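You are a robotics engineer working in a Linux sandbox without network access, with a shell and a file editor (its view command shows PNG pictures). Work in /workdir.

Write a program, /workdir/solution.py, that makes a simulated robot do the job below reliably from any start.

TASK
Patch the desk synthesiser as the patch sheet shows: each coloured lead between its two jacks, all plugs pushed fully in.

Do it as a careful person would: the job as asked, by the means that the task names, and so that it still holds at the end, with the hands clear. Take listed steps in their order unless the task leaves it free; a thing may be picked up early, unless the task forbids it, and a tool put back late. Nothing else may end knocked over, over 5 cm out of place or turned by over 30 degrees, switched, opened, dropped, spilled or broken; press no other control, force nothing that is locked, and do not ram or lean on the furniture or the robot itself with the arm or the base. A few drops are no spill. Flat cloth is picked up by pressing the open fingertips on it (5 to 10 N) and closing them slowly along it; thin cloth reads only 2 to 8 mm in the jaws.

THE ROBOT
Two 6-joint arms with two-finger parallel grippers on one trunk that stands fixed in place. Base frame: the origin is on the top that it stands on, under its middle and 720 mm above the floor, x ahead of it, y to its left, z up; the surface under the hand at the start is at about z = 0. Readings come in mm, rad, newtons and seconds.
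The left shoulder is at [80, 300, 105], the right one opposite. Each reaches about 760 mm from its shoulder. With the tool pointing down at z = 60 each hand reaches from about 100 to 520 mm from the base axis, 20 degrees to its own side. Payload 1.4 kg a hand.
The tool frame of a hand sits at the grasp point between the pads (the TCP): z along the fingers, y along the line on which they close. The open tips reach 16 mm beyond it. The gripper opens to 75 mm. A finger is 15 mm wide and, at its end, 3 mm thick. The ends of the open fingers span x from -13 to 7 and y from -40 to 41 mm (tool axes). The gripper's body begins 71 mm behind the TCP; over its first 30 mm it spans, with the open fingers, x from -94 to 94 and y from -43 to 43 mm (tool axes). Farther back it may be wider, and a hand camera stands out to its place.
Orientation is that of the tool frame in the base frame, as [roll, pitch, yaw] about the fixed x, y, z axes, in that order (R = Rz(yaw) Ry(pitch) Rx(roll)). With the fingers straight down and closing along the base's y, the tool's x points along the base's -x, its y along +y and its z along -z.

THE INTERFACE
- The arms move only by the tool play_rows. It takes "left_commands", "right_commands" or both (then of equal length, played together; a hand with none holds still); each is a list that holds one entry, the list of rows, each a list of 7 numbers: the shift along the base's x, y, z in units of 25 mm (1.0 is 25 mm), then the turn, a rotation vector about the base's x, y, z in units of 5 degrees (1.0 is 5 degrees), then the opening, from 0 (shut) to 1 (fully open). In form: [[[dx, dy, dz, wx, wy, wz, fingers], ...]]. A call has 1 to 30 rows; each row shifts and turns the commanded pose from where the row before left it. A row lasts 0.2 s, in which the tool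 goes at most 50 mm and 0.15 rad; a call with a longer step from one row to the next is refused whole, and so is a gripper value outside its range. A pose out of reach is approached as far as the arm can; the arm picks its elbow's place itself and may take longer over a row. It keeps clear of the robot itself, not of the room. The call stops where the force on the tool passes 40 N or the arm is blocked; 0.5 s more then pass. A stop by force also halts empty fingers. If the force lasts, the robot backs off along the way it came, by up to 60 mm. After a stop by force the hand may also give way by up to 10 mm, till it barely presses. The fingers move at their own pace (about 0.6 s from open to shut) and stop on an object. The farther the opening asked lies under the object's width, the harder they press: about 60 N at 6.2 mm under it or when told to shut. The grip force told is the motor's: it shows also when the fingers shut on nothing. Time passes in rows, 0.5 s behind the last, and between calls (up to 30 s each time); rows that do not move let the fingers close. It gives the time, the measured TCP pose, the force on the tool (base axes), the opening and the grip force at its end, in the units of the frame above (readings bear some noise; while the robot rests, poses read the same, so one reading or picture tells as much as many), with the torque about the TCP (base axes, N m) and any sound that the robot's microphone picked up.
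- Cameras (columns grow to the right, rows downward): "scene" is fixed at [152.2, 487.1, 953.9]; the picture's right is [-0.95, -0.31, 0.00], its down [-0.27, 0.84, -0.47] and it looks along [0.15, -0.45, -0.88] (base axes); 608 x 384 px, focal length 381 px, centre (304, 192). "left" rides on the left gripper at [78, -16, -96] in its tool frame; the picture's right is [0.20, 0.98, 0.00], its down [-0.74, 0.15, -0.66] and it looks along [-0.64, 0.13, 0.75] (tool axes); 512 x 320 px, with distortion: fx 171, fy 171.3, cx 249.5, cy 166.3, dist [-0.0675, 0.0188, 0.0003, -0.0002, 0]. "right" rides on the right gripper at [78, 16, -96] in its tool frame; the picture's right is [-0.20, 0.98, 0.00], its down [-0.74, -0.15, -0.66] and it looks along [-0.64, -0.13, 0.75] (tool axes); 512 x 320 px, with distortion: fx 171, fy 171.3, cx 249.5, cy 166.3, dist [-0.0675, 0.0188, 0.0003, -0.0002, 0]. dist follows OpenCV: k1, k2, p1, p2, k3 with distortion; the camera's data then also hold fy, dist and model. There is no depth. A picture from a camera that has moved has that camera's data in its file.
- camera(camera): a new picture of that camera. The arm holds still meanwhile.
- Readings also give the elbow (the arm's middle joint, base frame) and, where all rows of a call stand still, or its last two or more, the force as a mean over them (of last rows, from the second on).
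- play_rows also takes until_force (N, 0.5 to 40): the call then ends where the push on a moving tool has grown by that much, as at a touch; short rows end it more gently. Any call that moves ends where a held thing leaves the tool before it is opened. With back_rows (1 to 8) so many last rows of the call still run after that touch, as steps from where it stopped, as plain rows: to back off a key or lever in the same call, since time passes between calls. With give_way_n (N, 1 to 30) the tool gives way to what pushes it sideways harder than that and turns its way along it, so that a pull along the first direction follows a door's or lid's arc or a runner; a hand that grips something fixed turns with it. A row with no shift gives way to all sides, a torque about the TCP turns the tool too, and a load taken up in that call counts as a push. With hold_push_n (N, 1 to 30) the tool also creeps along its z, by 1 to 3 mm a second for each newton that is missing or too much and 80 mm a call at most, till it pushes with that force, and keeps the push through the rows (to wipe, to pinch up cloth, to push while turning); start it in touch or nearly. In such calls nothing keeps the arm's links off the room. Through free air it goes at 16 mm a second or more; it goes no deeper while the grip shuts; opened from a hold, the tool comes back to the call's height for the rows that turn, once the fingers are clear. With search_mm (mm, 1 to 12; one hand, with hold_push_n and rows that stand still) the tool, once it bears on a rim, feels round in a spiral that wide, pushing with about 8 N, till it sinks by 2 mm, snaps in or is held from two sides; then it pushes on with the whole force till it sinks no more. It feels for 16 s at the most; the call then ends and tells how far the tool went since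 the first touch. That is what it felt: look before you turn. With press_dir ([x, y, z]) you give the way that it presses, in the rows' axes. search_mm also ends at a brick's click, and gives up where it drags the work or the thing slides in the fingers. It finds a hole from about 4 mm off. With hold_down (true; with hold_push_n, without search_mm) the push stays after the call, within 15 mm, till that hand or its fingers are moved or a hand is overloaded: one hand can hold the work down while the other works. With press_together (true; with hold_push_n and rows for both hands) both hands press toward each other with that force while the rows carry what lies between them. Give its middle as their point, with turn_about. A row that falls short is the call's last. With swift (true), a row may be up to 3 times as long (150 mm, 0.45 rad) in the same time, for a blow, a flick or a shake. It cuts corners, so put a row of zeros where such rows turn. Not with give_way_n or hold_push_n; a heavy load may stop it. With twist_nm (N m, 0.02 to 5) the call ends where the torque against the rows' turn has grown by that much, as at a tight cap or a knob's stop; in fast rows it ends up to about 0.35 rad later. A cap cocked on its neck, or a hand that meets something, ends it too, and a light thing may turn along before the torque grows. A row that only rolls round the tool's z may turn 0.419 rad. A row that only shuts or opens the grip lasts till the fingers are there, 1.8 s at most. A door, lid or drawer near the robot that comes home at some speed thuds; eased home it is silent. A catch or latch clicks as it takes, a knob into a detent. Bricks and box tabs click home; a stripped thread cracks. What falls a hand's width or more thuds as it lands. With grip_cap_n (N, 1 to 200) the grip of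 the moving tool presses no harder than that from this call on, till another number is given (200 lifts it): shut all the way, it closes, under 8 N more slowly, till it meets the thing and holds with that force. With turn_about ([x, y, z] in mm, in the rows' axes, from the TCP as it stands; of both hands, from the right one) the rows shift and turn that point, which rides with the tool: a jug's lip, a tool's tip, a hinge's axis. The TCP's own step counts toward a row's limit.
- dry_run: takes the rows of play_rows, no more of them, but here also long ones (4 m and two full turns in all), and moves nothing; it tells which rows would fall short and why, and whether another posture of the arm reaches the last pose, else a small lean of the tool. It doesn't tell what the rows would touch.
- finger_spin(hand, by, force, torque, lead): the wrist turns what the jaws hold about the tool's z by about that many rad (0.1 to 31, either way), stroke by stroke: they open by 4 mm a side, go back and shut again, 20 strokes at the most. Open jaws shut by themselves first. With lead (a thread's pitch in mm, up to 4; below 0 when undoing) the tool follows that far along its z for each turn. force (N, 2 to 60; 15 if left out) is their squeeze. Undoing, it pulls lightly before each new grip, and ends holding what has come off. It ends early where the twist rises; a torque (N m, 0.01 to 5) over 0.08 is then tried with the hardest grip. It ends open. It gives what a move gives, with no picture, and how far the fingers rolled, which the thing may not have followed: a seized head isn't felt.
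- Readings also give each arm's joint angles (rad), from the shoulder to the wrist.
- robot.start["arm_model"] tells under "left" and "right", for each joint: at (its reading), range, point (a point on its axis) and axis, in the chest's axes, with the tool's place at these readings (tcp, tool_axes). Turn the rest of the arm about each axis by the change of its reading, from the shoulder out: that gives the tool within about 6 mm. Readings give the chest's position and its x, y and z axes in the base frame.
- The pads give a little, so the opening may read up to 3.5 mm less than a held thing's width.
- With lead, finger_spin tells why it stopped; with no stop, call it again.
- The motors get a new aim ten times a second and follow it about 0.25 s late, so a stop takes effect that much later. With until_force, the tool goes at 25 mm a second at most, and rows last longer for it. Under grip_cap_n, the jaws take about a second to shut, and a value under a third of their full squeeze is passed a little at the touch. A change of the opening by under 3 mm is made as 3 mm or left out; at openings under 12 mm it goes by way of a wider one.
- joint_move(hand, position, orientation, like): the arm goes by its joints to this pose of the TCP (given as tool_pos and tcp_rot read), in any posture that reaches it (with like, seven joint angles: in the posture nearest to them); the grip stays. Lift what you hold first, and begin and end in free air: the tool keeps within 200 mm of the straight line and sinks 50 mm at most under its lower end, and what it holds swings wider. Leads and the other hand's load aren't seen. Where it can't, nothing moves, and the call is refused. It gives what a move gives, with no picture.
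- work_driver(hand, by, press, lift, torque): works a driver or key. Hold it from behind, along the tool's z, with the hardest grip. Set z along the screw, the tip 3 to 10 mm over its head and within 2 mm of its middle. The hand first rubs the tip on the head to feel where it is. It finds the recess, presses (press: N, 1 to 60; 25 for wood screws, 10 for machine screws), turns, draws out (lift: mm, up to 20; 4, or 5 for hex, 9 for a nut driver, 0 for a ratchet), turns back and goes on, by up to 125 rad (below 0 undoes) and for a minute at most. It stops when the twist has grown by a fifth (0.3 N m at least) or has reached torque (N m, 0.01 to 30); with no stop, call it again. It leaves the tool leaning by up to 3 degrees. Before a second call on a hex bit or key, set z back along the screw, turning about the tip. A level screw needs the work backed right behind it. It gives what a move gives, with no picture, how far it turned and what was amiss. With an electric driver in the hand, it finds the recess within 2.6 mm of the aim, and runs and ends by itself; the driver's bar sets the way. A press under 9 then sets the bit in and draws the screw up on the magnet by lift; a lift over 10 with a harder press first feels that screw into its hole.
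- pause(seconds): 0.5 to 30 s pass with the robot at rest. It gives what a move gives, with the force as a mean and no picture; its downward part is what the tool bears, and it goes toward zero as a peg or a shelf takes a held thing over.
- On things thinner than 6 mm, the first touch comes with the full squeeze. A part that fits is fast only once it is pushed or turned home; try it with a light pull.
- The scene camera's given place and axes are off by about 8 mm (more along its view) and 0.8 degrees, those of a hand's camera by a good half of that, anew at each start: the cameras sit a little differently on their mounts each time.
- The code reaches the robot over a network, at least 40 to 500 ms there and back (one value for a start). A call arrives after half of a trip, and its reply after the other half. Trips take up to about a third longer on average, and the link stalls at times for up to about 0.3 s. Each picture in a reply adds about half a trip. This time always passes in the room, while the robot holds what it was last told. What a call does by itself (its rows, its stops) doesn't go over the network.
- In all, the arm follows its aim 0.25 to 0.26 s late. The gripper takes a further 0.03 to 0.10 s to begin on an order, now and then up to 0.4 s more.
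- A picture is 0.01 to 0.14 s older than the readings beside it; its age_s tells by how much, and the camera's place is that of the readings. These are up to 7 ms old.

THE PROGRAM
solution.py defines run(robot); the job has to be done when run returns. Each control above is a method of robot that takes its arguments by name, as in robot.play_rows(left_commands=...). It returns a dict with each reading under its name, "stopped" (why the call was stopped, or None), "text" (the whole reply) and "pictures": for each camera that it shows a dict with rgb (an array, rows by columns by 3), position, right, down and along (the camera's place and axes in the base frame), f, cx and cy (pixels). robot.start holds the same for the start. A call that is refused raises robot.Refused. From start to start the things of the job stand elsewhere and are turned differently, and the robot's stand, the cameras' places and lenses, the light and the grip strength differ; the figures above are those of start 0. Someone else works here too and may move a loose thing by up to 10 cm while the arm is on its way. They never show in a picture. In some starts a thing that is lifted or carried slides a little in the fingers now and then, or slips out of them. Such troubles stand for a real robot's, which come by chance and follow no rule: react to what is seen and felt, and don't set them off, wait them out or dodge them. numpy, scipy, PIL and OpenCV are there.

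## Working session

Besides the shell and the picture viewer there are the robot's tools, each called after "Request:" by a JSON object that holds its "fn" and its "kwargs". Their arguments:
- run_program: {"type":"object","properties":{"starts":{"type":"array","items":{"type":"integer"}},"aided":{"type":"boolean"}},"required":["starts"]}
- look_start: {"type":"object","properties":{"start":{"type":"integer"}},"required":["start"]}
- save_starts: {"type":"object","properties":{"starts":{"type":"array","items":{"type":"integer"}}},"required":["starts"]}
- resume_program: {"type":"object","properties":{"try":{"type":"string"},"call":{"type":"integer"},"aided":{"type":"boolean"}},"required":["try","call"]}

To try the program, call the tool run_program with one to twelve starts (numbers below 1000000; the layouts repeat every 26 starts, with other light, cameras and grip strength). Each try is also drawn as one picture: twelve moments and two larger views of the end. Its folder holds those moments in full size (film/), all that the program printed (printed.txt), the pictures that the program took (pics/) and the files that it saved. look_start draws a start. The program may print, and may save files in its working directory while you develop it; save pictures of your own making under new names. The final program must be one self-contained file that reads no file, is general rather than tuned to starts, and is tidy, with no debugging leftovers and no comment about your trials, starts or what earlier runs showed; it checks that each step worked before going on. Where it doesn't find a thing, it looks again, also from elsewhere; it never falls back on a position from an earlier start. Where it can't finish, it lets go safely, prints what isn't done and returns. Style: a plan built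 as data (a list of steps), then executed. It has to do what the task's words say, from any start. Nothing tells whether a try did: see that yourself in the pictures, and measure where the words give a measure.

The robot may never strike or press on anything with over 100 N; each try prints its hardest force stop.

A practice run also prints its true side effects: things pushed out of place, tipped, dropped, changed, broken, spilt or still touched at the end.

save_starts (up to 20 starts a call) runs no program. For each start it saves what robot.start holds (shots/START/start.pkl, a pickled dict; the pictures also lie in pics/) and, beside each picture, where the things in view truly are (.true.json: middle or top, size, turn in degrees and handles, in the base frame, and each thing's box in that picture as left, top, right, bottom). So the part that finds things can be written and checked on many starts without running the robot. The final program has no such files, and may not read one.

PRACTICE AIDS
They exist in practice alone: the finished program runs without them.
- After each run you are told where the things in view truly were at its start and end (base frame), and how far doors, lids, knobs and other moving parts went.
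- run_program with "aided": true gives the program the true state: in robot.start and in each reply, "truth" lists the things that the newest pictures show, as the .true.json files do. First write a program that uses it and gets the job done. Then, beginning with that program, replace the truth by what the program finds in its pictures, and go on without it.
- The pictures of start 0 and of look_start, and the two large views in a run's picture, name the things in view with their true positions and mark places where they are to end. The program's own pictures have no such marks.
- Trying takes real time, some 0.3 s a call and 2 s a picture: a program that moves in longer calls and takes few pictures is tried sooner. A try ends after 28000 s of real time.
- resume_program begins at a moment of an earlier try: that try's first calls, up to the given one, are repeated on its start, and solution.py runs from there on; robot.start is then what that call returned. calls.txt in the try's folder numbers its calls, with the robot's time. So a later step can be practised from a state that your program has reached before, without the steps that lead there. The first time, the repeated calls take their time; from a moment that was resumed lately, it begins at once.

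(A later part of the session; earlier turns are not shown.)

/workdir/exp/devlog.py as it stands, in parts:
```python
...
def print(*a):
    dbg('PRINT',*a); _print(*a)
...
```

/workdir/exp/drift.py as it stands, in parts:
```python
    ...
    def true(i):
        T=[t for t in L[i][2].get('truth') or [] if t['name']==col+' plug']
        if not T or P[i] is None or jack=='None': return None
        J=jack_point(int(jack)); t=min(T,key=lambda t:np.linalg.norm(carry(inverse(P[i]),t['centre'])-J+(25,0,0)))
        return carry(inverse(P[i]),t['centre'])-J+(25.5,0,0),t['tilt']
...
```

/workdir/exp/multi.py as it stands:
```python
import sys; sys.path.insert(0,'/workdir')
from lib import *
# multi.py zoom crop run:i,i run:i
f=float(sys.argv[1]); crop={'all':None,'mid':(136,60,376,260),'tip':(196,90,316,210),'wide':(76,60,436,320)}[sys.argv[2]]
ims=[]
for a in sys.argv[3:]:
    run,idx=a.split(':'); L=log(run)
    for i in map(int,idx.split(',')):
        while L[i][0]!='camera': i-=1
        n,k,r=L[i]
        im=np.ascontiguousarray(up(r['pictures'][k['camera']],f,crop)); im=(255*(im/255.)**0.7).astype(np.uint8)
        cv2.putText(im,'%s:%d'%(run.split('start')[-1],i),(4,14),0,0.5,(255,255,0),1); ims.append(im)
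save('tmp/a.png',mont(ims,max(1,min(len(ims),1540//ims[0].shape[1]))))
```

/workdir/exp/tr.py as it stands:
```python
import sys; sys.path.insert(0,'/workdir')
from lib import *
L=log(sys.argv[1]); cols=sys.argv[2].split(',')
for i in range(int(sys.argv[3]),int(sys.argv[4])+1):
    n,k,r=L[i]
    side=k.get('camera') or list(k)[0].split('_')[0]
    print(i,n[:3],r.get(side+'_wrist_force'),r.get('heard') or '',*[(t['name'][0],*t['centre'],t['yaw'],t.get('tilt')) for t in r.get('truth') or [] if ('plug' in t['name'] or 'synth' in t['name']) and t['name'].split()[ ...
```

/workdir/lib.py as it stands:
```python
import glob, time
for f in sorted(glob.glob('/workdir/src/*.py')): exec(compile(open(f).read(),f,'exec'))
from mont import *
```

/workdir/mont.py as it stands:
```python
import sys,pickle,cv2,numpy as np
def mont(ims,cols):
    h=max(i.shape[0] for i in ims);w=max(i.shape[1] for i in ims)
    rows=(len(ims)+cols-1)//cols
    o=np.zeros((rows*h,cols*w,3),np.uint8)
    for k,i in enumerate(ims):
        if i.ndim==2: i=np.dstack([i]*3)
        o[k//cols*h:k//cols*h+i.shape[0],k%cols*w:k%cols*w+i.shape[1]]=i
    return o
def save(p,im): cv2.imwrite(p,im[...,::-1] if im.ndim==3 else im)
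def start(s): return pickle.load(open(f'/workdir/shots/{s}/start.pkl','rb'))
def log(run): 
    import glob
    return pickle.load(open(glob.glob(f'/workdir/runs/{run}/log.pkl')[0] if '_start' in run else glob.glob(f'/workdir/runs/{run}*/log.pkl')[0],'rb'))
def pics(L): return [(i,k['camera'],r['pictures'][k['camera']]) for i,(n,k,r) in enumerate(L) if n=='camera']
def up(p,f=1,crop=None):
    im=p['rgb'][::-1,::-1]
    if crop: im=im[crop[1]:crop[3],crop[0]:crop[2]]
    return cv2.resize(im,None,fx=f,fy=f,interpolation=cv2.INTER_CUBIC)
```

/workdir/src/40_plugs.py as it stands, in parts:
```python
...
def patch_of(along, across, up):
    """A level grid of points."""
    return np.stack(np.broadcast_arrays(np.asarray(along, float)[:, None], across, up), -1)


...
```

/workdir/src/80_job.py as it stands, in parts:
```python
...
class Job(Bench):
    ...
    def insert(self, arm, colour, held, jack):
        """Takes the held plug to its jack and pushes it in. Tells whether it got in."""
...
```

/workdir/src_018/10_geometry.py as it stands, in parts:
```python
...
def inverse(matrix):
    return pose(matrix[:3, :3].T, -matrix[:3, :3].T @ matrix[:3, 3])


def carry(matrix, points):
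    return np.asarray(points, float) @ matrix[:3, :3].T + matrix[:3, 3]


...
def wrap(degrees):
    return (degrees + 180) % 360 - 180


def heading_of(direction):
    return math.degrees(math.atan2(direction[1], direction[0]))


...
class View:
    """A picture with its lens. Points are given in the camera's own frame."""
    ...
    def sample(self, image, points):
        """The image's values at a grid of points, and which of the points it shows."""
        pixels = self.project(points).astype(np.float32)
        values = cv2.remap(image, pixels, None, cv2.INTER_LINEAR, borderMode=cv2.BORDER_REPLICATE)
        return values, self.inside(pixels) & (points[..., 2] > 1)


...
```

```bash
cd /workdir && ls exp; python3 exp/multi.py 1 all 020_start20:198,203,225,292,299,414,426 020_start22:196,204,206 020_start25:229,277,307 020_start13:120,122,138 ; python3 exp/tr.py 020_start25 orange 225 232 | cut -c1-200;  python3 exp/tr.py 020_start25 orange 275 278 | cut -c1-200; python3 exp/tr.py 020_start13 yellow,desk 120 146 | cut -c1-200 | tail -22
```

```text
blocked.py
body.py
cal1.py
cal2.py
cal3.py
col.py
cordt.py
dead.py
det.py
devlog.py
downs.py
dragt.py
drift.py
dry.py
dry2.py
final.py
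fing.py
first.sh
fitpanel.py
foc.py
fric.py
gather.py
head.py
hist.py
holds.py
holds2.py
hov.py
hyst.py
jacks.py
keys.py
kin.py
layouts.py
lead.py
leans.py
mount1.py
multi.py
off2.py
offline.py
oor.py
ov.py
plugdim.py
pokes.py
pokes2.py
ps.py
push.py
reach.py
reg1.py
replay.py
rows.py
sh1.py
sh2.py
show.py
side.py
stats.py
stiff.py
stuck.py
tr.py
track.py
225 pla [0.7, 0.2, 0.9]  ('o', 198.0, -190.0, 6.0, -3.0, 90) ('o', 210.0, -187.0, 8.0, -8.0, 80)
226 pla [-0.4, -0.2, -1.8]  ('o', 198.0, -190.0, 6.0, -3.0, 90) ('o', 210.0, -187.0, 8.0, -8.0, 80)
227 cam None  ('o', 198.0, -190.0, 6.0, -3.0, 90) ('o', 210.0, -187.0, 8.0, -8.0, 80)
228 pla [1.1, -0.6, 1.3]  ('o', 198.0, -190.0, 6.0, -3.0, 90) ('o', 210.0, -187.0, 8.0, -8.0, 80)
229 cam None  ('o', 198.0, -190.0, 6.0, -3.0, 90) ('o', 210.0, -187.0, 8.0, -8.0, 80)
230 pla [1.2, -0.2, -0.4]  ('o', 198.0, -190.0, 6.0, -3.0, 90) ('o', 210.0, -187.0, 8.0, -8.0, 80)
231 pla [-0.1, -0.4, 0.1]  ('o', 198.0, -190.0, 6.0, -3.0, 90) ('o', 210.0, -187.0, 8.0, -8.0, 80)
232 cam None  ('o', 198.0, -190.0, 6.0, -3.0, 90) ('o', 210.0, -187.0, 8.0, -8.0, 80)
275 cam None  ('o', 198.0, -190.0, 6.0, -3.0, 90) ('o', 210.0, -187.0, 8.0, -8.0, 80)
276 pla [0.2, -0.6, -0.4]  ('o', 198.0, -190.0, 6.0, -3.0, 90) ('o', 210.0, -187.0, 8.0, -8.0, 80)
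277 cam None  ('o', 198.0, -190.0, 6.0, -3.0, 90) ('o', 210.0, -187.0, 8.0, -8.0, 80)
278 pla [1.2, 0.8, -0.1]  ('o', 198.0, -190.0, 6.0, -3.0, 90) ('o', 210.0, -187.0, 8.0, -8.0, 80)
125 pla [-0.2, -0.3, 0.7]  ('y', 280.0, -220.0, 6.0, -118.0, 90) ('y', 270.0, -83.0, 30.0, -90.0, 90) ('d', 350.0, -3.0, 36.0, -90.0, 0)
126 pla [-1.1, -0.9, 7.8]  ('y', 280.0, -220.0, 6.0, -118.0, 90) ('y', 270.0, -83.0, 30.0, -90.0, 90) ('d', 350.0, -3.0, 36.0, -90.0, 0)
127 pla [-0.6, 0.4, 7.9]  ('y', 280.0, -220.0, 6.0, -123.0, 90) ('y', 270.0, -83.0, 30.0, -90.0, 90) ('d', 350.0, -3.0, 36.0, -90.0, 0)
128 pla [0.6, -0.1, -0.1]  ('y', 165.0, -220.0, 8.0, -113.0, 78) ('y', 270.0, -83.0, 30.0, -90.0, 90)
129 pla [1.6, 1.0, 0.9]  ('y', 164.0, -230.0, 6.0, -167.0, 90) ('y', 270.0, -83.0, 30.0, -90.0, 90)
130 pla [-0.1, -1.0, -1.2]  ('y', 164.0, -230.0, 6.0, -167.0, 90) ('y', 270.0, -83.0, 30.0, -90.0, 90)
131 pla [-0.3, -0.5, -1.0]  ('y', 164.0, -230.0, 6.0, -167.0, 90) ('y', 270.0, -83.0, 30.0, -90.0, 90)
132 cam None  ('y', 164.0, -230.0, 6.0, -167.0, 90) ('y', 270.0, -83.0, 30.0, -90.0, 90)
133 pla [-0.5, -1.6, -0.3]  ('y', 164.0, -230.0, 6.0, -167.0, 90) ('y', 270.0, -83.0, 30.0, -90.0, 90) ('d', 350.0, -3.0, 36.0, -90.0, 0)
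134 cam None  ('y', 164.0, -230.0, 6.0, -167.0, 90) ('y', 270.0, -83.0, 30.0, -90.0, 90) ('d', 350.0, -3.0, 36.0, -90.0, 0)
135 pla [0.5, 0.3, 0.4]  ('y', 164.0, -230.0, 6.0, -167.0, 90) ('y', 270.0, -83.0, 30.0, -90.0, 90)
136 cam None  ('y', 164.0, -230.0, 6.0, -167.0, 90) ('y', 270.0, -83.0, 30.0, -90.0, 90)
137 pla [-0.5, 0.0, -0.6]  ('y', 164.0, -230.0, 6.0, -167.0, 90) ('y', 270.0, -83.0, 30.0, -90.0, 90)
138 cam None  ('y', 164.0, -230.0, 6.0, -167.0, 90)
139 pla [0.0, -0.8, -0.7]  ('y', 164.0, -230.0, 6.0, -167.0, 90)
140 cam None  ('y', 164.0, -230.0, 6.0, -167.0, 90) ('y', 270.0, -83.0, 30.0, -90.0, 90)
141 pla [-0.5, 0.1, -1.6]  ('y', 164.0, -230.0, 6.0, -167.0, 90) ('y', 270.0, -83.0, 30.0, -90.0, 90) ('d', 350.0, -3.0, 36.0, -90.0, 0)
142 cam None  ('y', 164.0, -230.0, 6.0, -167.0, 90) ('y', 270.0, -83.0, 30.0, -90.0, 90) ('d', 350.0, -3.0, 36.0, -90.0, 0)
143 pla [1.4, -0.3, 0.7]  ('y', 164.0, -230.0, 6.0, -167.0, 90) ('y', 270.0, -83.0, 30.0, -90.0, 90)
144 cam None  ('y', 164.0, -230.0, 6.0, -167.0, 90) ('y', 270.0, -83.0, 30.0, -90.0, 90)
145 pla [0.3, 1.0, 0.2]  ('y', 164.0, -230.0, 6.0, -167.0, 90) ('y', 270.0, -83.0, 30.0, -90.0, 90)
146 cam None  ('y', 164.0, -230.0, 6.0, -167.0, 90)
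```

View /workdir/tmp/a.png

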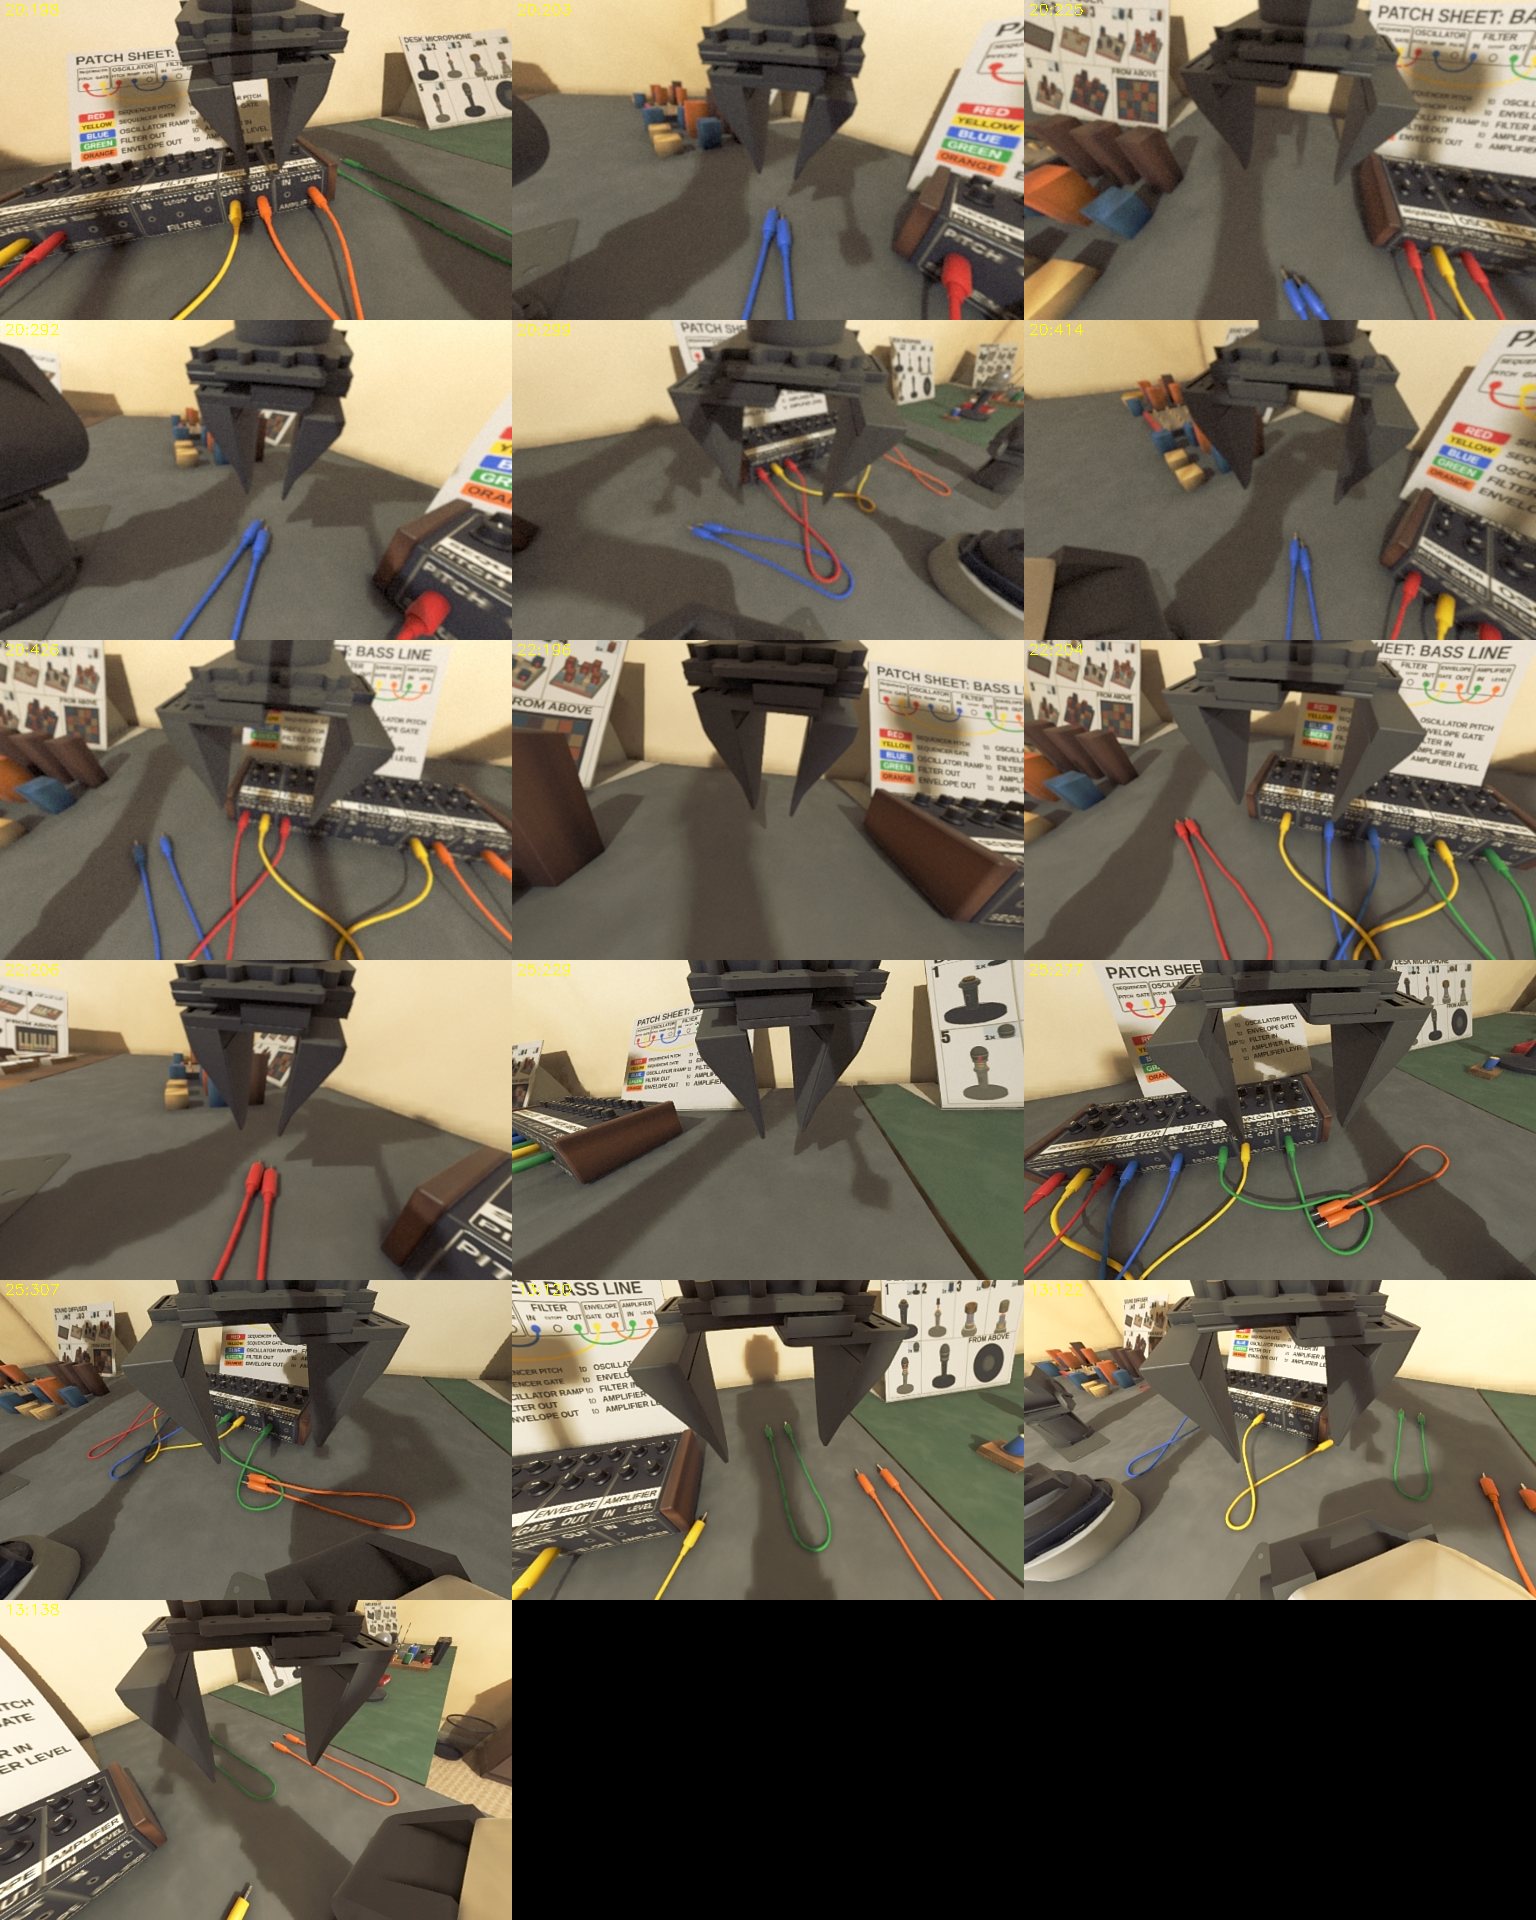

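```bash
cd /workdir && python3 exp/tr.py 020_start25 orange,green 176 226 | cut -c1-230 | awk '{k=$0; sub(/^[0-9]+ (pla|cam) (None|\[[^]]*\]) +(snap)?/,"",k); if (k!=p) print; p=k}' | head -40; grep -E "take|sees" runs/020_start25/dbg.txt | head -12 | cut -c1-200; cat exp/det.py
```

```text
176 pla [0.7, -0.1, 1.6]  ('g', 507.0, -414.0, 6.0, -68.0, 90) ('g', 522.0, -452.0, 6.0, -68.0, 90) ('o', 345.0, -469.0, 6.0, -65.0, 90) ('o', 362.0, -505.0, 6.0, -65.0, 90)
188 pla [-0.9, 0.0, 3.5]  ('g', 508.0, -418.0, 6.0, -70.0, 91) ('g', 522.0, -452.0, 6.0, -68.0, 90) ('o', 345.0, -469.0, 6.0, -65.0, 90) ('o', 362.0, -505.0, 6.0, -65.0, 90)
189 pla [0.4, 0.6, -0.2]  ('g', 498.0, -417.0, 48.0, -69.0, 90) ('g', 522.0, -452.0, 6.0, -68.0, 90) ('o', 345.0, -468.0, 6.0, -65.0, 90) ('o', 362.0, -505.0, 6.0, -64.0, 90)
190 pla [-0.1, 0.8, -0.5]  ('g', 278.0, -177.0, 99.0, -101.0, 90) ('g', 453.0, -408.0, 6.0, -127.0, 90) ('o', 277.0, -298.0, 6.0, -36.0, 90) ('o', 290.0, -311.0, 7.0, -24.0, 85)
192 pla [-0.2, -0.7, 1.0]  ('g', 282.0, -175.0, 35.0, -102.0, 90) ('g', 455.0, -405.0, 6.0, -127.0, 90) ('o', 277.0, -299.0, 7.0, -35.0, 92) ('o', 290.0, -310.0, 7.0, -23.0, 84)
194 pla [-1.5, -0.8, 0.4]  ('g', 284.0, -173.0, 29.0, -102.0, 89) ('g', 455.0, -405.0, 6.0, -127.0, 90) ('o', 277.0, -299.0, 7.0, -35.0, 92) ('o', 290.0, -310.0, 7.0, -23.0, 84)
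195 pla [-0.2, 0.3, -0.3]  ('g', 285.0, -174.0, 27.0, -102.0, 90) ('g', 455.0, -405.0, 6.0, -127.0, 90) ('o', 277.0, -299.0, 7.0, -35.0, 92) ('o', 290.0, -310.0, 7.0, -23.0, 84)
196 pla [-0.8, 0.6, -0.7]  ('g', 290.0, -172.0, 30.0, -102.0, 90) ('g', 455.0, -405.0, 6.0, -127.0, 90) ('o', 277.0, -299.0, 7.0, -35.0, 92) ('o', 290.0, -310.0, 7.0, -23.0, 84)
197 pla [-1.5, -0.9, -0.6]  ('g', 293.0, -175.0, 30.0, -101.0, 90) ('g', 455.0, -404.0, 6.0, -127.0, 90) ('o', 277.0, -299.0, 7.0, -35.0, 92) ('o', 290.0, -310.0, 7.0, -23.0, 84)
199 pla [-3.4, -1.4, 2.5]  ('g', 293.0, -175.0, 30.0, -101.0, 90) ('g', 454.0, -405.0, 6.0, -127.0, 90) ('o', 277.0, -299.0, 7.0, -34.0, 93) ('o', 291.0, -312.0, 7.0, -23.0, 87)
200 pla [-10.6, -0.5, -0.1] snap ('g', 305.0, -177.0, 30.0, -101.0, 89) ('g', 455.0, -404.0, 6.0, -127.0, 90) ('o', 277.0, -299.0, 7.0, -34.0, 92) ('o', 289.0, -312.0, 7.0, -22.0, 84)
201 pla [-10.0, -0.3, 4.6]  ('g', 305.0, -177.0, 30.0, -101.0, 89) ('g', 455.0, -404.0, 6.0, -127.0, 90) ('o', 277.0, -299.0, 7.0, -34.0, 92) ('o', 289.0, -312.0, 7.0, -22.0, 84)
202 pla [-0.6, -0.7, 1.1]  ('g', 305.0, -177.0, 30.0, -102.0, 89) ('g', 454.0, -404.0, 6.0, -127.0, 90) ('o', 277.0, -299.0, 7.0, -34.0, 92) ('o', 289.0, -312.0, 7.0, -22.0, 84)
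212 pla [-1.2, 0.5, 5.8]  ('g', 305.0, -177.0, 30.0, -102.0, 89) ('g', 454.0, -406.0, 6.0, -128.0, 90) ('o', 277.0, -299.0, 7.0, -34.0, 92) ('o', 289.0, -312.0, 7.0, -22.0, 84)
213 pla [0.8, -0.5, -0.1]  ('g', 305.0, -177.0, 30.0, -102.0, 89) ('g', 448.0, -402.0, 49.0, -128.0, 89) ('o', 277.0, -300.0, 7.0, -34.0, 92) ('o', 287.0, -312.0, 8.0, -23.0, 80)
214 pla [0.4, -1.1, -1.1]  ('g', 305.0, -177.0, 30.0, -102.0, 90) ('g', 295.0, -84.0, 96.0, -101.0, 90) ('o', 199.0, -190.0, 6.0, -3.0, 90) ('o', 211.0, -184.0, 9.0, -9.0, 75)
216 pla [-0.2, 0.0, -0.3]  ('g', 305.0, -177.0, 30.0, -102.0, 90) ('g', 298.0, -79.0, 34.0, -101.0, 90) ('o', 198.0, -190.0, 6.0, -3.0, 90) ('o', 211.0, -186.0, 8.0, -9.0, 80)
218 pla [-2.3, -1.1, 0.7]  ('g', 305.0, -177.0, 30.0, -102.0, 90) ('g', 302.0, -81.0, 27.0, -102.0, 90) ('o', 198.0, -190.0, 6.0, -3.0, 90) ('o', 210.0, -187.0, 8.0, -8.0, 80)
219 pla [-1.1, -0.1, 0.8]  ('g', 305.0, -177.0, 30.0, -102.0, 90) ('g', 308.0, -81.0, 29.0, -102.0, 90) ('o', 198.0, -190.0, 6.0, -3.0, 90) ('o', 210.0, -187.0, 8.0, -8.0, 80)
220 pla [-1.4, -1.3, -1.5]  ('g', 305.0, -177.0, 30.0, -102.0, 90) ('g', 311.0, -79.0, 32.0, -101.0, 90) ('o', 198.0, -190.0, 6.0, -3.0, 90) ('o', 210.0, -187.0, 8.0, -8.0, 80)
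221 pla [-3.0, -0.6, -0.1]  ('g', 305.0, -177.0, 30.0, -102.0, 90) ('g', 312.0, -81.0, 30.0, -101.0, 90) ('o', 198.0, -190.0, 6.0, -3.0, 90) ('o', 210.0, -187.0, 8.0, -8.0, 80)
222 pla [-11.1, 1.1, -0.7] snap ('g', 305.0, -177.0, 30.0, -102.0, 90) ('g', 324.0, -84.0, 30.0, -101.0, 89) ('o', 198.0, -190.0, 6.0, -3.0, 90) ('o', 210.0, -187.0, 8.0, -8.0, 80)
223 pla [-11.7, 0.8, 2.2]  ('g', 305.0, -177.0, 30.0, -102.0, 90) ('g', 324.0, -84.0, 30.0, -100.0, 89) ('o', 198.0, -190.0, 6.0, -3.0, 90) ('o', 210.0, -187.0, 8.0, -8.0, 80)
224 pla [0.1, 1.3, 0.5]  ('g', 305.0, -177.0, 30.0, -102.0, 90) ('g', 324.0, -83.0, 30.0, -101.0, 89) ('o', 198.0, -190.0, 6.0, -3.0, 90) ('o', 210.0, -187.0, 8.0, -8.0, 80)
[38] right sees o0.95/0.07(347,-469,24) o0.94/0.26(357,-509,24) y0.93/0.11(396,-341,0) g0.93/0.01(508,-415,22) g0.93/0.04(524,-454,21) y0.89/0.02(393,-300,3)
[40] right sees o0.96/0.11(346,-470,25) y0.96/0.06(398,-342,1) y0.96/0.00(397,-301,1) o0.96/0.31(363,-506,25) g0.95/0.00(524,-454,21) g0.95/0.00(508,-416,21)
[44] left sees r0.96/0.01(541,350,-16) r0.95/0.00(529,311,-17) b0.95/0.00(447,279,17) b0.95/0.00(460,241,16)
[44] take yellow [ 397.66 -301.98] 1.47 right (False, 28, 0, 0) -0.1 8
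[48] right sees y0.96/0.13(399,-340,1) y0.95/0.14(398,-300,1)
[69] right sees y0.83/0.02(359,-309,-33)
[69] take yellow [ 359.51 -309.86] -33.69 right (False, 28, 24, 0) 2.08 1
[71] right sees y0.97/0.00(359,-307,-31)
[91] take blue [460.44 241.42] 16.62 left (False, 28, 0, 0) -0.24 3
[96] left sees b0.95/0.00(459,243,18) b0.94/0.00(447,282,18)
[116] left sees b0.95/0.00(384,260,29)
[116] take blue [384.8 261. ] 29.34 left (False, 28, 0, 0) -0.26 5
import sys; sys.path.insert(0,'/workdir')
from lib import *
import json
np.set_printoptions(linewidth=200,suppress=True,precision=1)
COL={'red':(255,0,0),'yellow':(255,255,0),'blue':(60,120,255),'green':(0,255,0),'orange':(255,128,0)}
def draw(v,cam,plugs,f=1):
    im=cv2.resize(v.rgb,None,fx=f,fy=f,interpolation=cv2.INTER_CUBIC); T=[]
    for p in plugs:
        a,b=(v.project(carry(inverse(cam)@p.place,[(-13,0,0),(25.5,0,0)]))+.5)*f
        cv2.line(im,tuple(a.astype(int)),tuple(b.astype(int)),(255,255,255),1); cv2.circle(im,tuple(b.astype(int)),2,COL[p.colour],-1); T.append((a,p))
    im=im[::-1,::-1].copy()
    for a,p in T: cv2.putText(im,'%d'%(p.score*100),(int(512*f-a[0])+4,int(320*f-a[1])+10),0,.35,COL[p.colour])
    return im
if __name__=='__main__':
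  ims=[]
  for r in ('011_start9','011_start18','011_start24'):
    L=log(r)
    for i,h,p in pics(L):
        for k,n in L[i][2].get('notes',[]):
            if k!='survey': continue
            v=View(p); t=time.time(); P=find_plugs(v,n['camera'],HUES,n['tool'][:3,3],300)
            TR=[t_ for t_ in L[i][2]['truth'] if 'plug' in t_['name']]
            o=[]
            for q in P:
                t_=min(TR,key=lambda t_:np.linalg.norm(t_['centre']-q.place[:3,3])+100*(q.colour not in t_['name']))
                e=q.place[:3,3]-t_['centre']; a=wrap(heading_of(q.place[:3,0])-t_['yaw']-90)
                o.append('%s%.2f/%.2f(%d,%d,%d)'%(q.colour[0],q.score,q.clutter,*e[:2],a) if np.linalg.norm(e)<30 else 'X%s%.2f'%(q.colour[0],q.score))
            print(r[-7:],i,'%.1fs'%(time.time()-t),*o)
            ims.append(draw(v,n['camera'],P))
  save('tmp/a.png',mont(ims,3))
```

```bash
cd /workdir && cat exp/layouts.py; python3 - <<'E'
import sys; sys.path.insert(0,'/workdir')
from lib import *
import json,glob
t=json.load(open(glob.glob('shots/25/pics/*scene*.true.json')[0]))
for x in (t if isinstance(t,list) else t.get('things',t)):
    if 'lead' in x['name'] or 'plug' in x['name'] or 'synth' in x['name']: print(x)
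E
```

```text
import sys; sys.path.insert(0,'/workdir')
from lib import *
import json,glob
def things(s):
    T={}
    for f in glob.glob(f'/workdir/shots/{s}/pics/*.true.json'):
        for t in json.load(open(f))['things']: T[(t['name'],tuple(t.get('centre',t.get('top',[0]))))]=t
    return list(T.values())
if __name__=='__main__':
  ims=[]
  col={'red':(255,0,0),'yellow':(200,200,0),'blue':(0,0,255),'green':(0,160,0),'orange':(255,128,0)}
  names=set()
  for s in range(26):
    im=np.full((230,380,3),255,np.uint8)
    P=lambda x,y:(int(190-y*.3),int(225-x*.3))
    for t in things(s):
        names.add(t['name'])
        c=t['centre'];n=t['name']
        if 'plug' in n:
            a=np.radians(t['yaw']+90);d=np.array([np.cos(a),np.sin(a)])*25
            cv2.line(im,P(*(c[:2]-d)),P(*(c[:2]+d*.5)),col[n.split()[0]],3)
        elif 'lead' in n: cv2.polylines(im,[np.array([P(*p[:2]) for p in t['corners']])],True,col[n.split()[0]],1)
        elif 'size' in t:
            a=np.radians(t['yaw']);u=np.array([np.cos(a),np.sin(a)])*t['size'][0]/2;v=np.array([-np.sin(a),np.cos(a)])*t['size'][1]/2
            cv2.polylines(im,[np.array([P(*(c[:2]+i*u+j*v)) for i,j in((1,1),(1,-1),(-1,-1),(-1,1))])],True,(0,0,0),1)
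        if s in(1,2) and 'sheet' in n: print(t)
    cv2.circle(im,P(80,300),10,(0,0,0));cv2.circle(im,P(80,-300),10,(0,0,0));cv2.putText(im,str(s),(5,220),0,.6,(0,0,0))
    ims.append(im)
  save('tmp/a.png',mont(ims,4)); print(names)
{'name': 'red patch lead', 'centre': [413.0, 368.0, 3.0], 'corners': [[329.0, 377.0, 2.0], [501.0, 319.0, 6.0], [513.0, 357.0, 6.0], [338.0, 409.0, 2.0]], 'top_z': 6.0, 'box': [80, 270, 125, 359]}
{'name': 'red plug', 'centre': [535.0, 350.0, 6.0], 'size': [12.0, 12.0, 51.0], 'yaw': -108.0, 'tilt': 90, 'foot_top_z': [0.0, 12.0], 'box': [74, 260, 83, 279]}
{'name': 'red plug', 'centre': [523.0, 311.0, 6.0], 'size': [12.0, 12.0, 51.0], 'yaw': -108.0, 'tilt': 90, 'foot_top_z': [0.0, 12.0]}
{'name': 'yellow patch lead', 'centre': [274.0, -323.0, 3.0], 'corners': [[192.0, -310.0, 2.0], [192.0, -340.0, 2.0], [373.0, -341.0, 6.0], [373.0, -301.0, 6.0]], 'top_z': 6.0, 'box': [376, 149, 440, 193]}
{'name': 'yellow plug', 'centre': [396.0, -301.0, 6.0], 'size': [12.0, 12.0, 51.0], 'yaw': -89.0, 'tilt': 90, 'foot_top_z': [0.0, 12.0]}
{'name': 'yellow plug', 'centre': [397.0, -341.0, 6.0], 'size': [12.0, 12.0, 51.0], 'yaw': -89.0, 'tilt': 90, 'foot_top_z': [0.0, 12.0], 'box': [361, 141, 377, 151]}
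{'name': 'blue patch lead', 'centre': [333.0, 225.0, 3.0], 'corners': [[248.0, 215.0, 2.0], [259.0, 184.0, 2.0], [433.0, 236.0, 6.0], [421.0, 274.0, 6.0]], 'top_z': 6.0, 'box': [146, 267, 192, 305]}
{'name': 'blue plug', 'centre': [443.0, 281.0, 6.0], 'size': [12.0, 12.0, 51.0], 'yaw': -72.0, 'tilt': 90, 'foot_top_z': [0.0, 12.0], 'box': [126, 271, 148, 282]}
{'name': 'blue plug', 'centre': [455.0, 243.0, 6.0], 'size': [12.0, 12.0, 51.0], 'yaw': -72.0, 'tilt': 90, 'foot_top_z': [0.0, 12.0], 'box': [140, 256, 160, 267]}
{'name': 'green patch lead', 'centre': [401.0, -479.0, 3.0], 'corners': [[318.0, -495.0, 2.0], [327.0, -522.0, 2.0], [500.0, -460.0, 6.0], [485.0, -423.0, 6.0]], 'top_z': 6.0, 'box': [364, 110, 437, 135]}
{'name': 'green plug', 'centre': [507.0, -414.0, 6.0], 'size': [12.0, 12.0, 51.0], 'yaw': -68.0, 'tilt': 90, 'foot_top_z': [0.0, 12.0], 'box': [346, 113, 364, 119]}
{'name': 'green plug', 'centre': [522.0, -452.0, 6.0], 'size': [12.0, 12.0, 51.0], 'yaw': -68.0, 'tilt': 90, 'foot_top_z': [0.0, 12.0], 'box': [350, 105, 369, 112]}
{'name': 'orange patch lead', 'centre': [242.0, -538.0, 3.0], 'corners': [[161.0, -559.0, 2.0], [174.0, -587.0, 2.0], [340.0, -515.0, 6.0], [324.0, -478.0, 6.0]], 'top_z': 6.0, 'box': [427, 126, 488, 149]}
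{'name': 'orange plug', 'centre': [345.0, -469.0, 6.0], 'size': [12.0, 12.0, 51.0], 'yaw': -65.0, 'tilt': 90, 'foot_top_z': [0.0, 12.0], 'box': [407, 130, 427, 136]}
{'name': 'orange plug', 'centre': [362.0, -505.0, 6.0], 'size': [12.0, 12.0, 51.0], 'yaw': -65.0, 'tilt': 90, 'foot_top_z': [0.0, 12.0], 'box': [410, 121, 430, 128]}
```

```bash
cd /workdir && python3 exp/layouts.py | tail -1 | cut -c1-600
```

```text
{'blue patch lead', 'new capsule', 'orange patch lead', 'orange plug', 'red plug', 'blue plug', 'diffuser block', 'green plug', 'desk synthesiser', 'yellow patch lead', 'red patch lead', 'yellow plug', 'green patch lead'}
```

View /workdir/tmp/a.png

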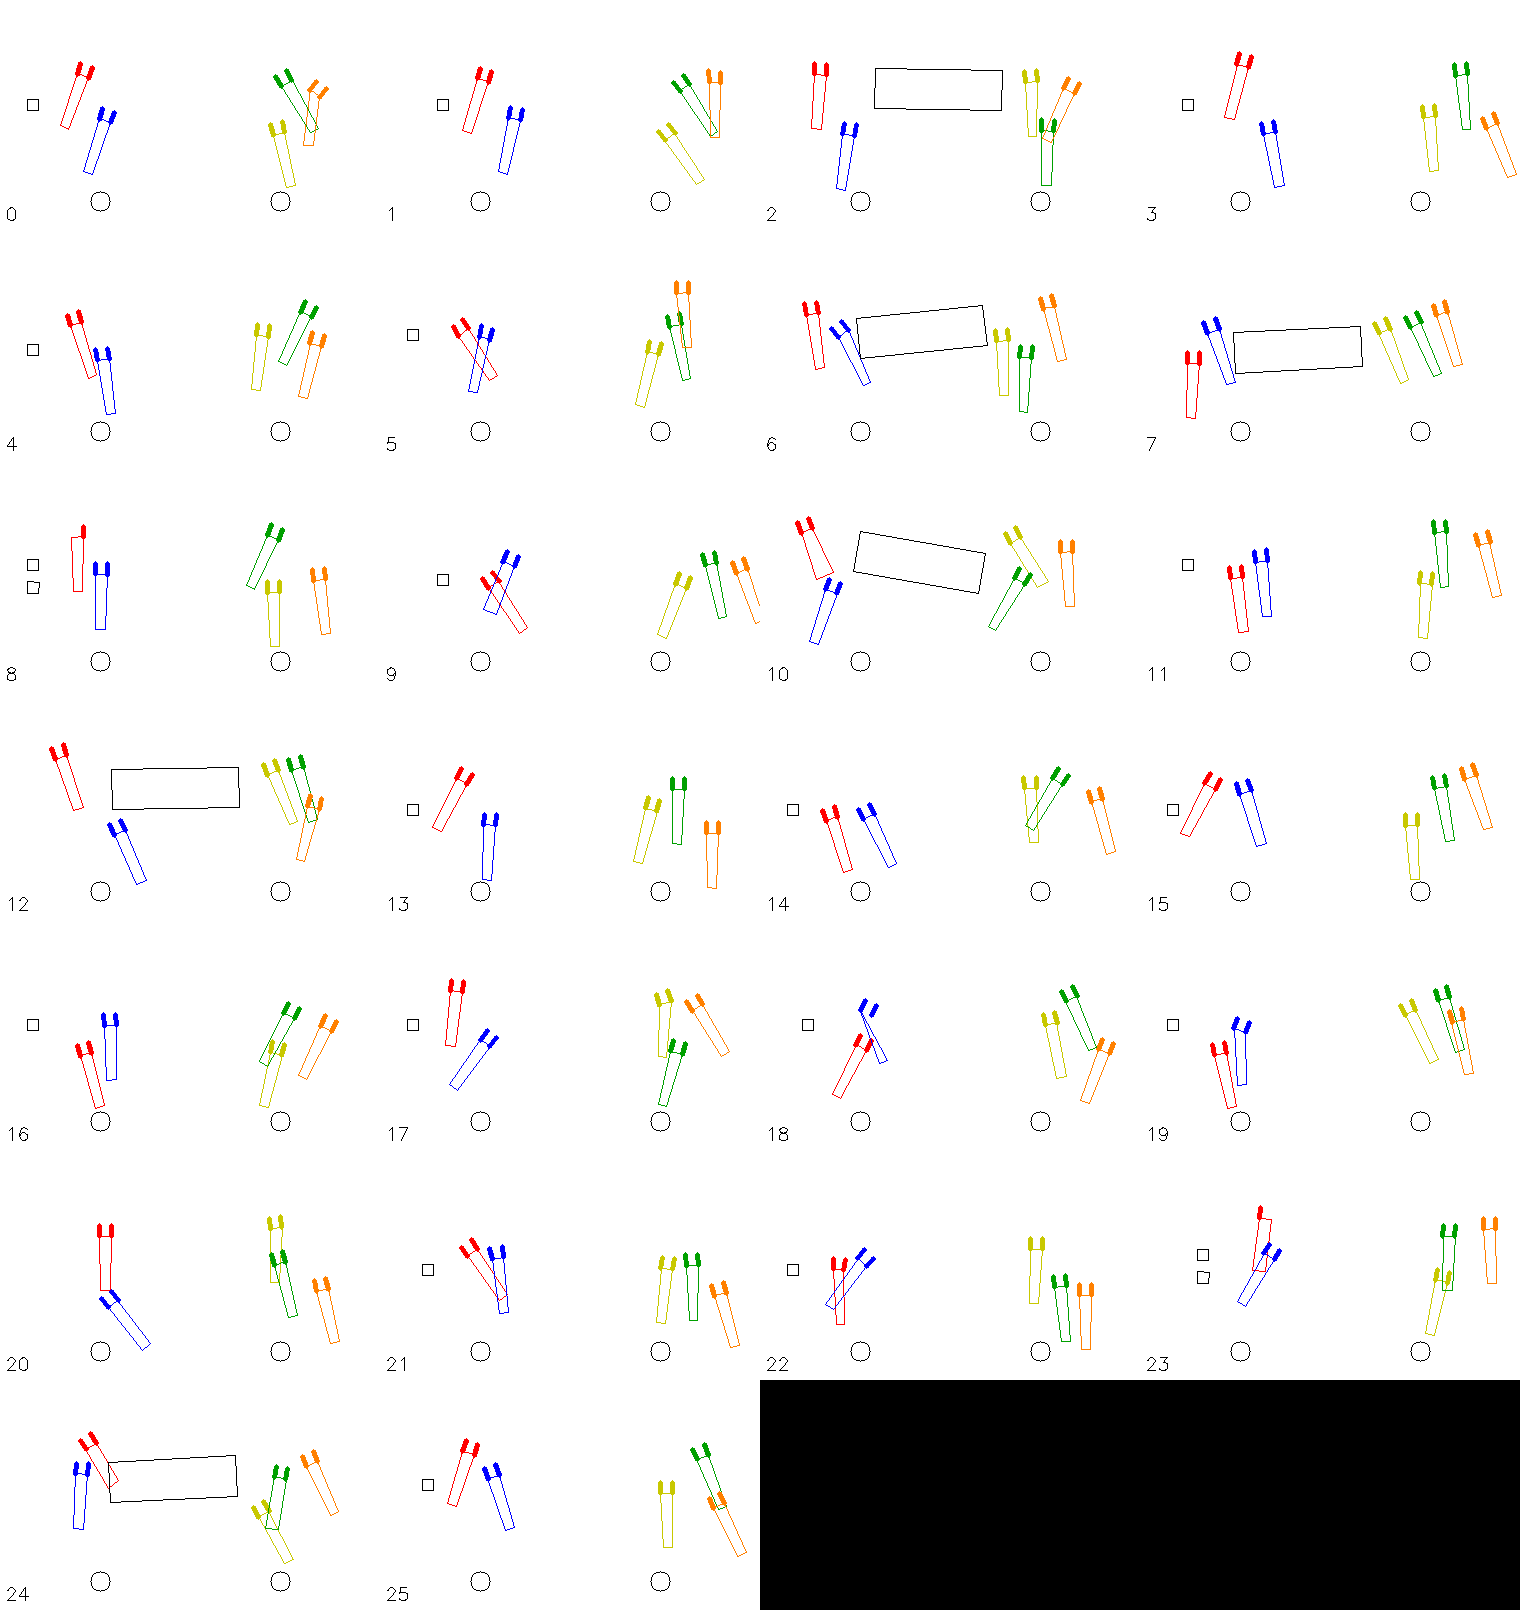

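```bash
cd /workdir && cat > exp/ovl.py <<'E'
import sys,glob; sys.path.insert(0,'/workdir')
from lib import *
# top-down crops round cluttered plugs in the survey pictures
ims=[]
for lay,col in ((2,'green'),(5,'green'),(5,'blue'),(9,'red'),(10,'green'),(12,'orange'),(16,'yellow'),(17,'green'),(18,'red'),(19,'orange'),(20,'green'),(20,'blue'),(22,'red'),(23,'blue'),(23,'yellow'),(24,'yellow'),(25,'orange'),(21,'blue'),(14,'yellow'),(0,'orange'),(4,'blue')):
    rs=sorted(glob.glob(f'/workdir/runs/0[12]*_start{lay}'))
    best=None
    for r in rs[::-1]:
        try: L=log(r.split('/')[-1])
        except Exception: continue
        for i,(n,k,rep) in enumerate(L[:58]):
            for kind,nt in rep.get('notes',[]) if isinstance(rep,dict) else []:
                if kind=='plugs':
                    for p in nt['found']:
                        if p[0]==col and p[2]>0.8:
                            d=np.linalg.norm(p[1][:3,3]-nt['camera'][:3,3])
                            if best is None or d<best[0]: best=(d,rep['pictures'][k['camera']],nt['camera'],p,[(q[2],q[3]) for q in nt['found'] if q[0]==col])
        if best: break
    if not best: print('none',lay); continue
    v=View(best[1]); g=carry(best[3][1],patch_of(np.arange(50,-170,-.6),np.arange(66,-66,-.6),-2))
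    im=np.ascontiguousarray(v.sample(v.rgb,carry(inverse(best[2]),g))[0]); im=(255*(im/255.)**0.7).astype(np.uint8)
    cv2.putText(im,'%d %s '%(lay,col[0])+' '.join('%.2f'%q[1] for q in best[4]),(4,14),0,0.5,(255,255,255),1); ims.append(im)
save('tmp/a.png',mont(ims,7))
E
python3 exp/ovl.py
```

```text
(no output)
```

View /workdir/tmp/a.png

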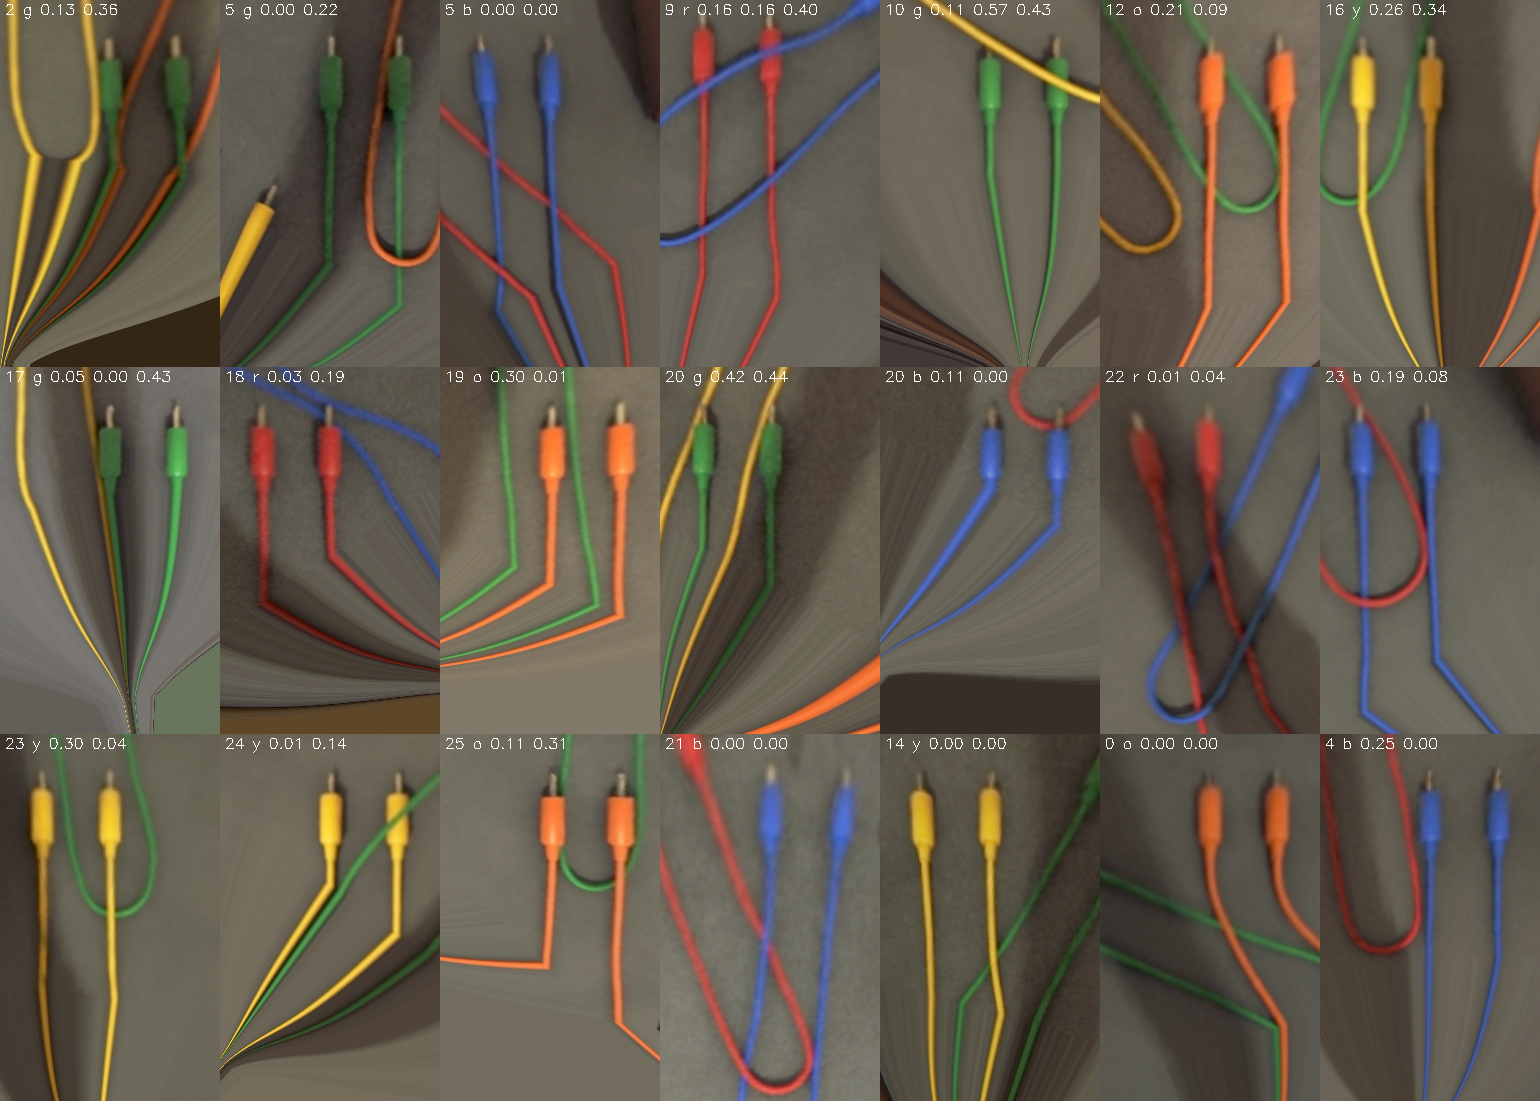

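```bash
cd /workdir && nproc && free -g | head -2 && cp -r src src_020 && cat > exp/mkset.py <<'E'
import sys,glob,pickle; sys.path.insert(0,'/workdir')
from lib import *
S=[]
for r in sorted(glob.glob('/workdir/runs/01[78]_*')+glob.glob('/workdir/runs/02*')):
    r=r.split('/')[-1]
    try: L=log(r)
    except Exception: continue
    items=[];offs={'left':[],'right':[]}
    for i,(n,k,rep) in enumerate(L):
        if n!='camera' or not rep.get('truth'): continue
        for kind,nt in rep.get('notes',[]):
            if kind!='plugs': continue
            T=[(t['name'].split()[0],np.array(t['centre']),wrap(t['yaw']+90),t['tilt']) for t in rep['truth'] if t['name'].endswith(' plug')]
            for p in nt['found']:
                if p[2]>0.93:
                    c=[t for t in T if t[0]==p[0] and np.linalg.norm(t[1]-p[1][:3,3])<25 and abs(wrap(t[2]-heading_of(p[1][:3,0])))<10]
                    if len(c)==1: offs[k['camera']].append(p[1][:2,3]-c[0][1][:2])
            items.append((r,i,k['camera'],rep['pictures'][k['camera']],nt['camera'],T))
    last=[]
    for r,i,side,pic,cam,T in items:
        if len(offs[side])<3: continue
        o=np.r_[np.median(offs[side],0),0]
        key=(side,tuple(np.round(cam[:3,3]/15)),tuple(sorted(tuple(np.round(t[1]/8)) for t in T if t[1][2]<12)))
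        if key in last: continue
        last.append(key)
        S.append((r,i,pic,cam,[(t[0],t[1]+o,t[2],t[3]) for t in T]))
pickle.dump(S,open('/workdir/tmp/set.pkl','wb')); print(len(S))
E
python3 exp/mkset.py
```

```text
2
               total        used        free      shared  buff/cache   available
Mem:               3           0           2           0           1           3
1780
```

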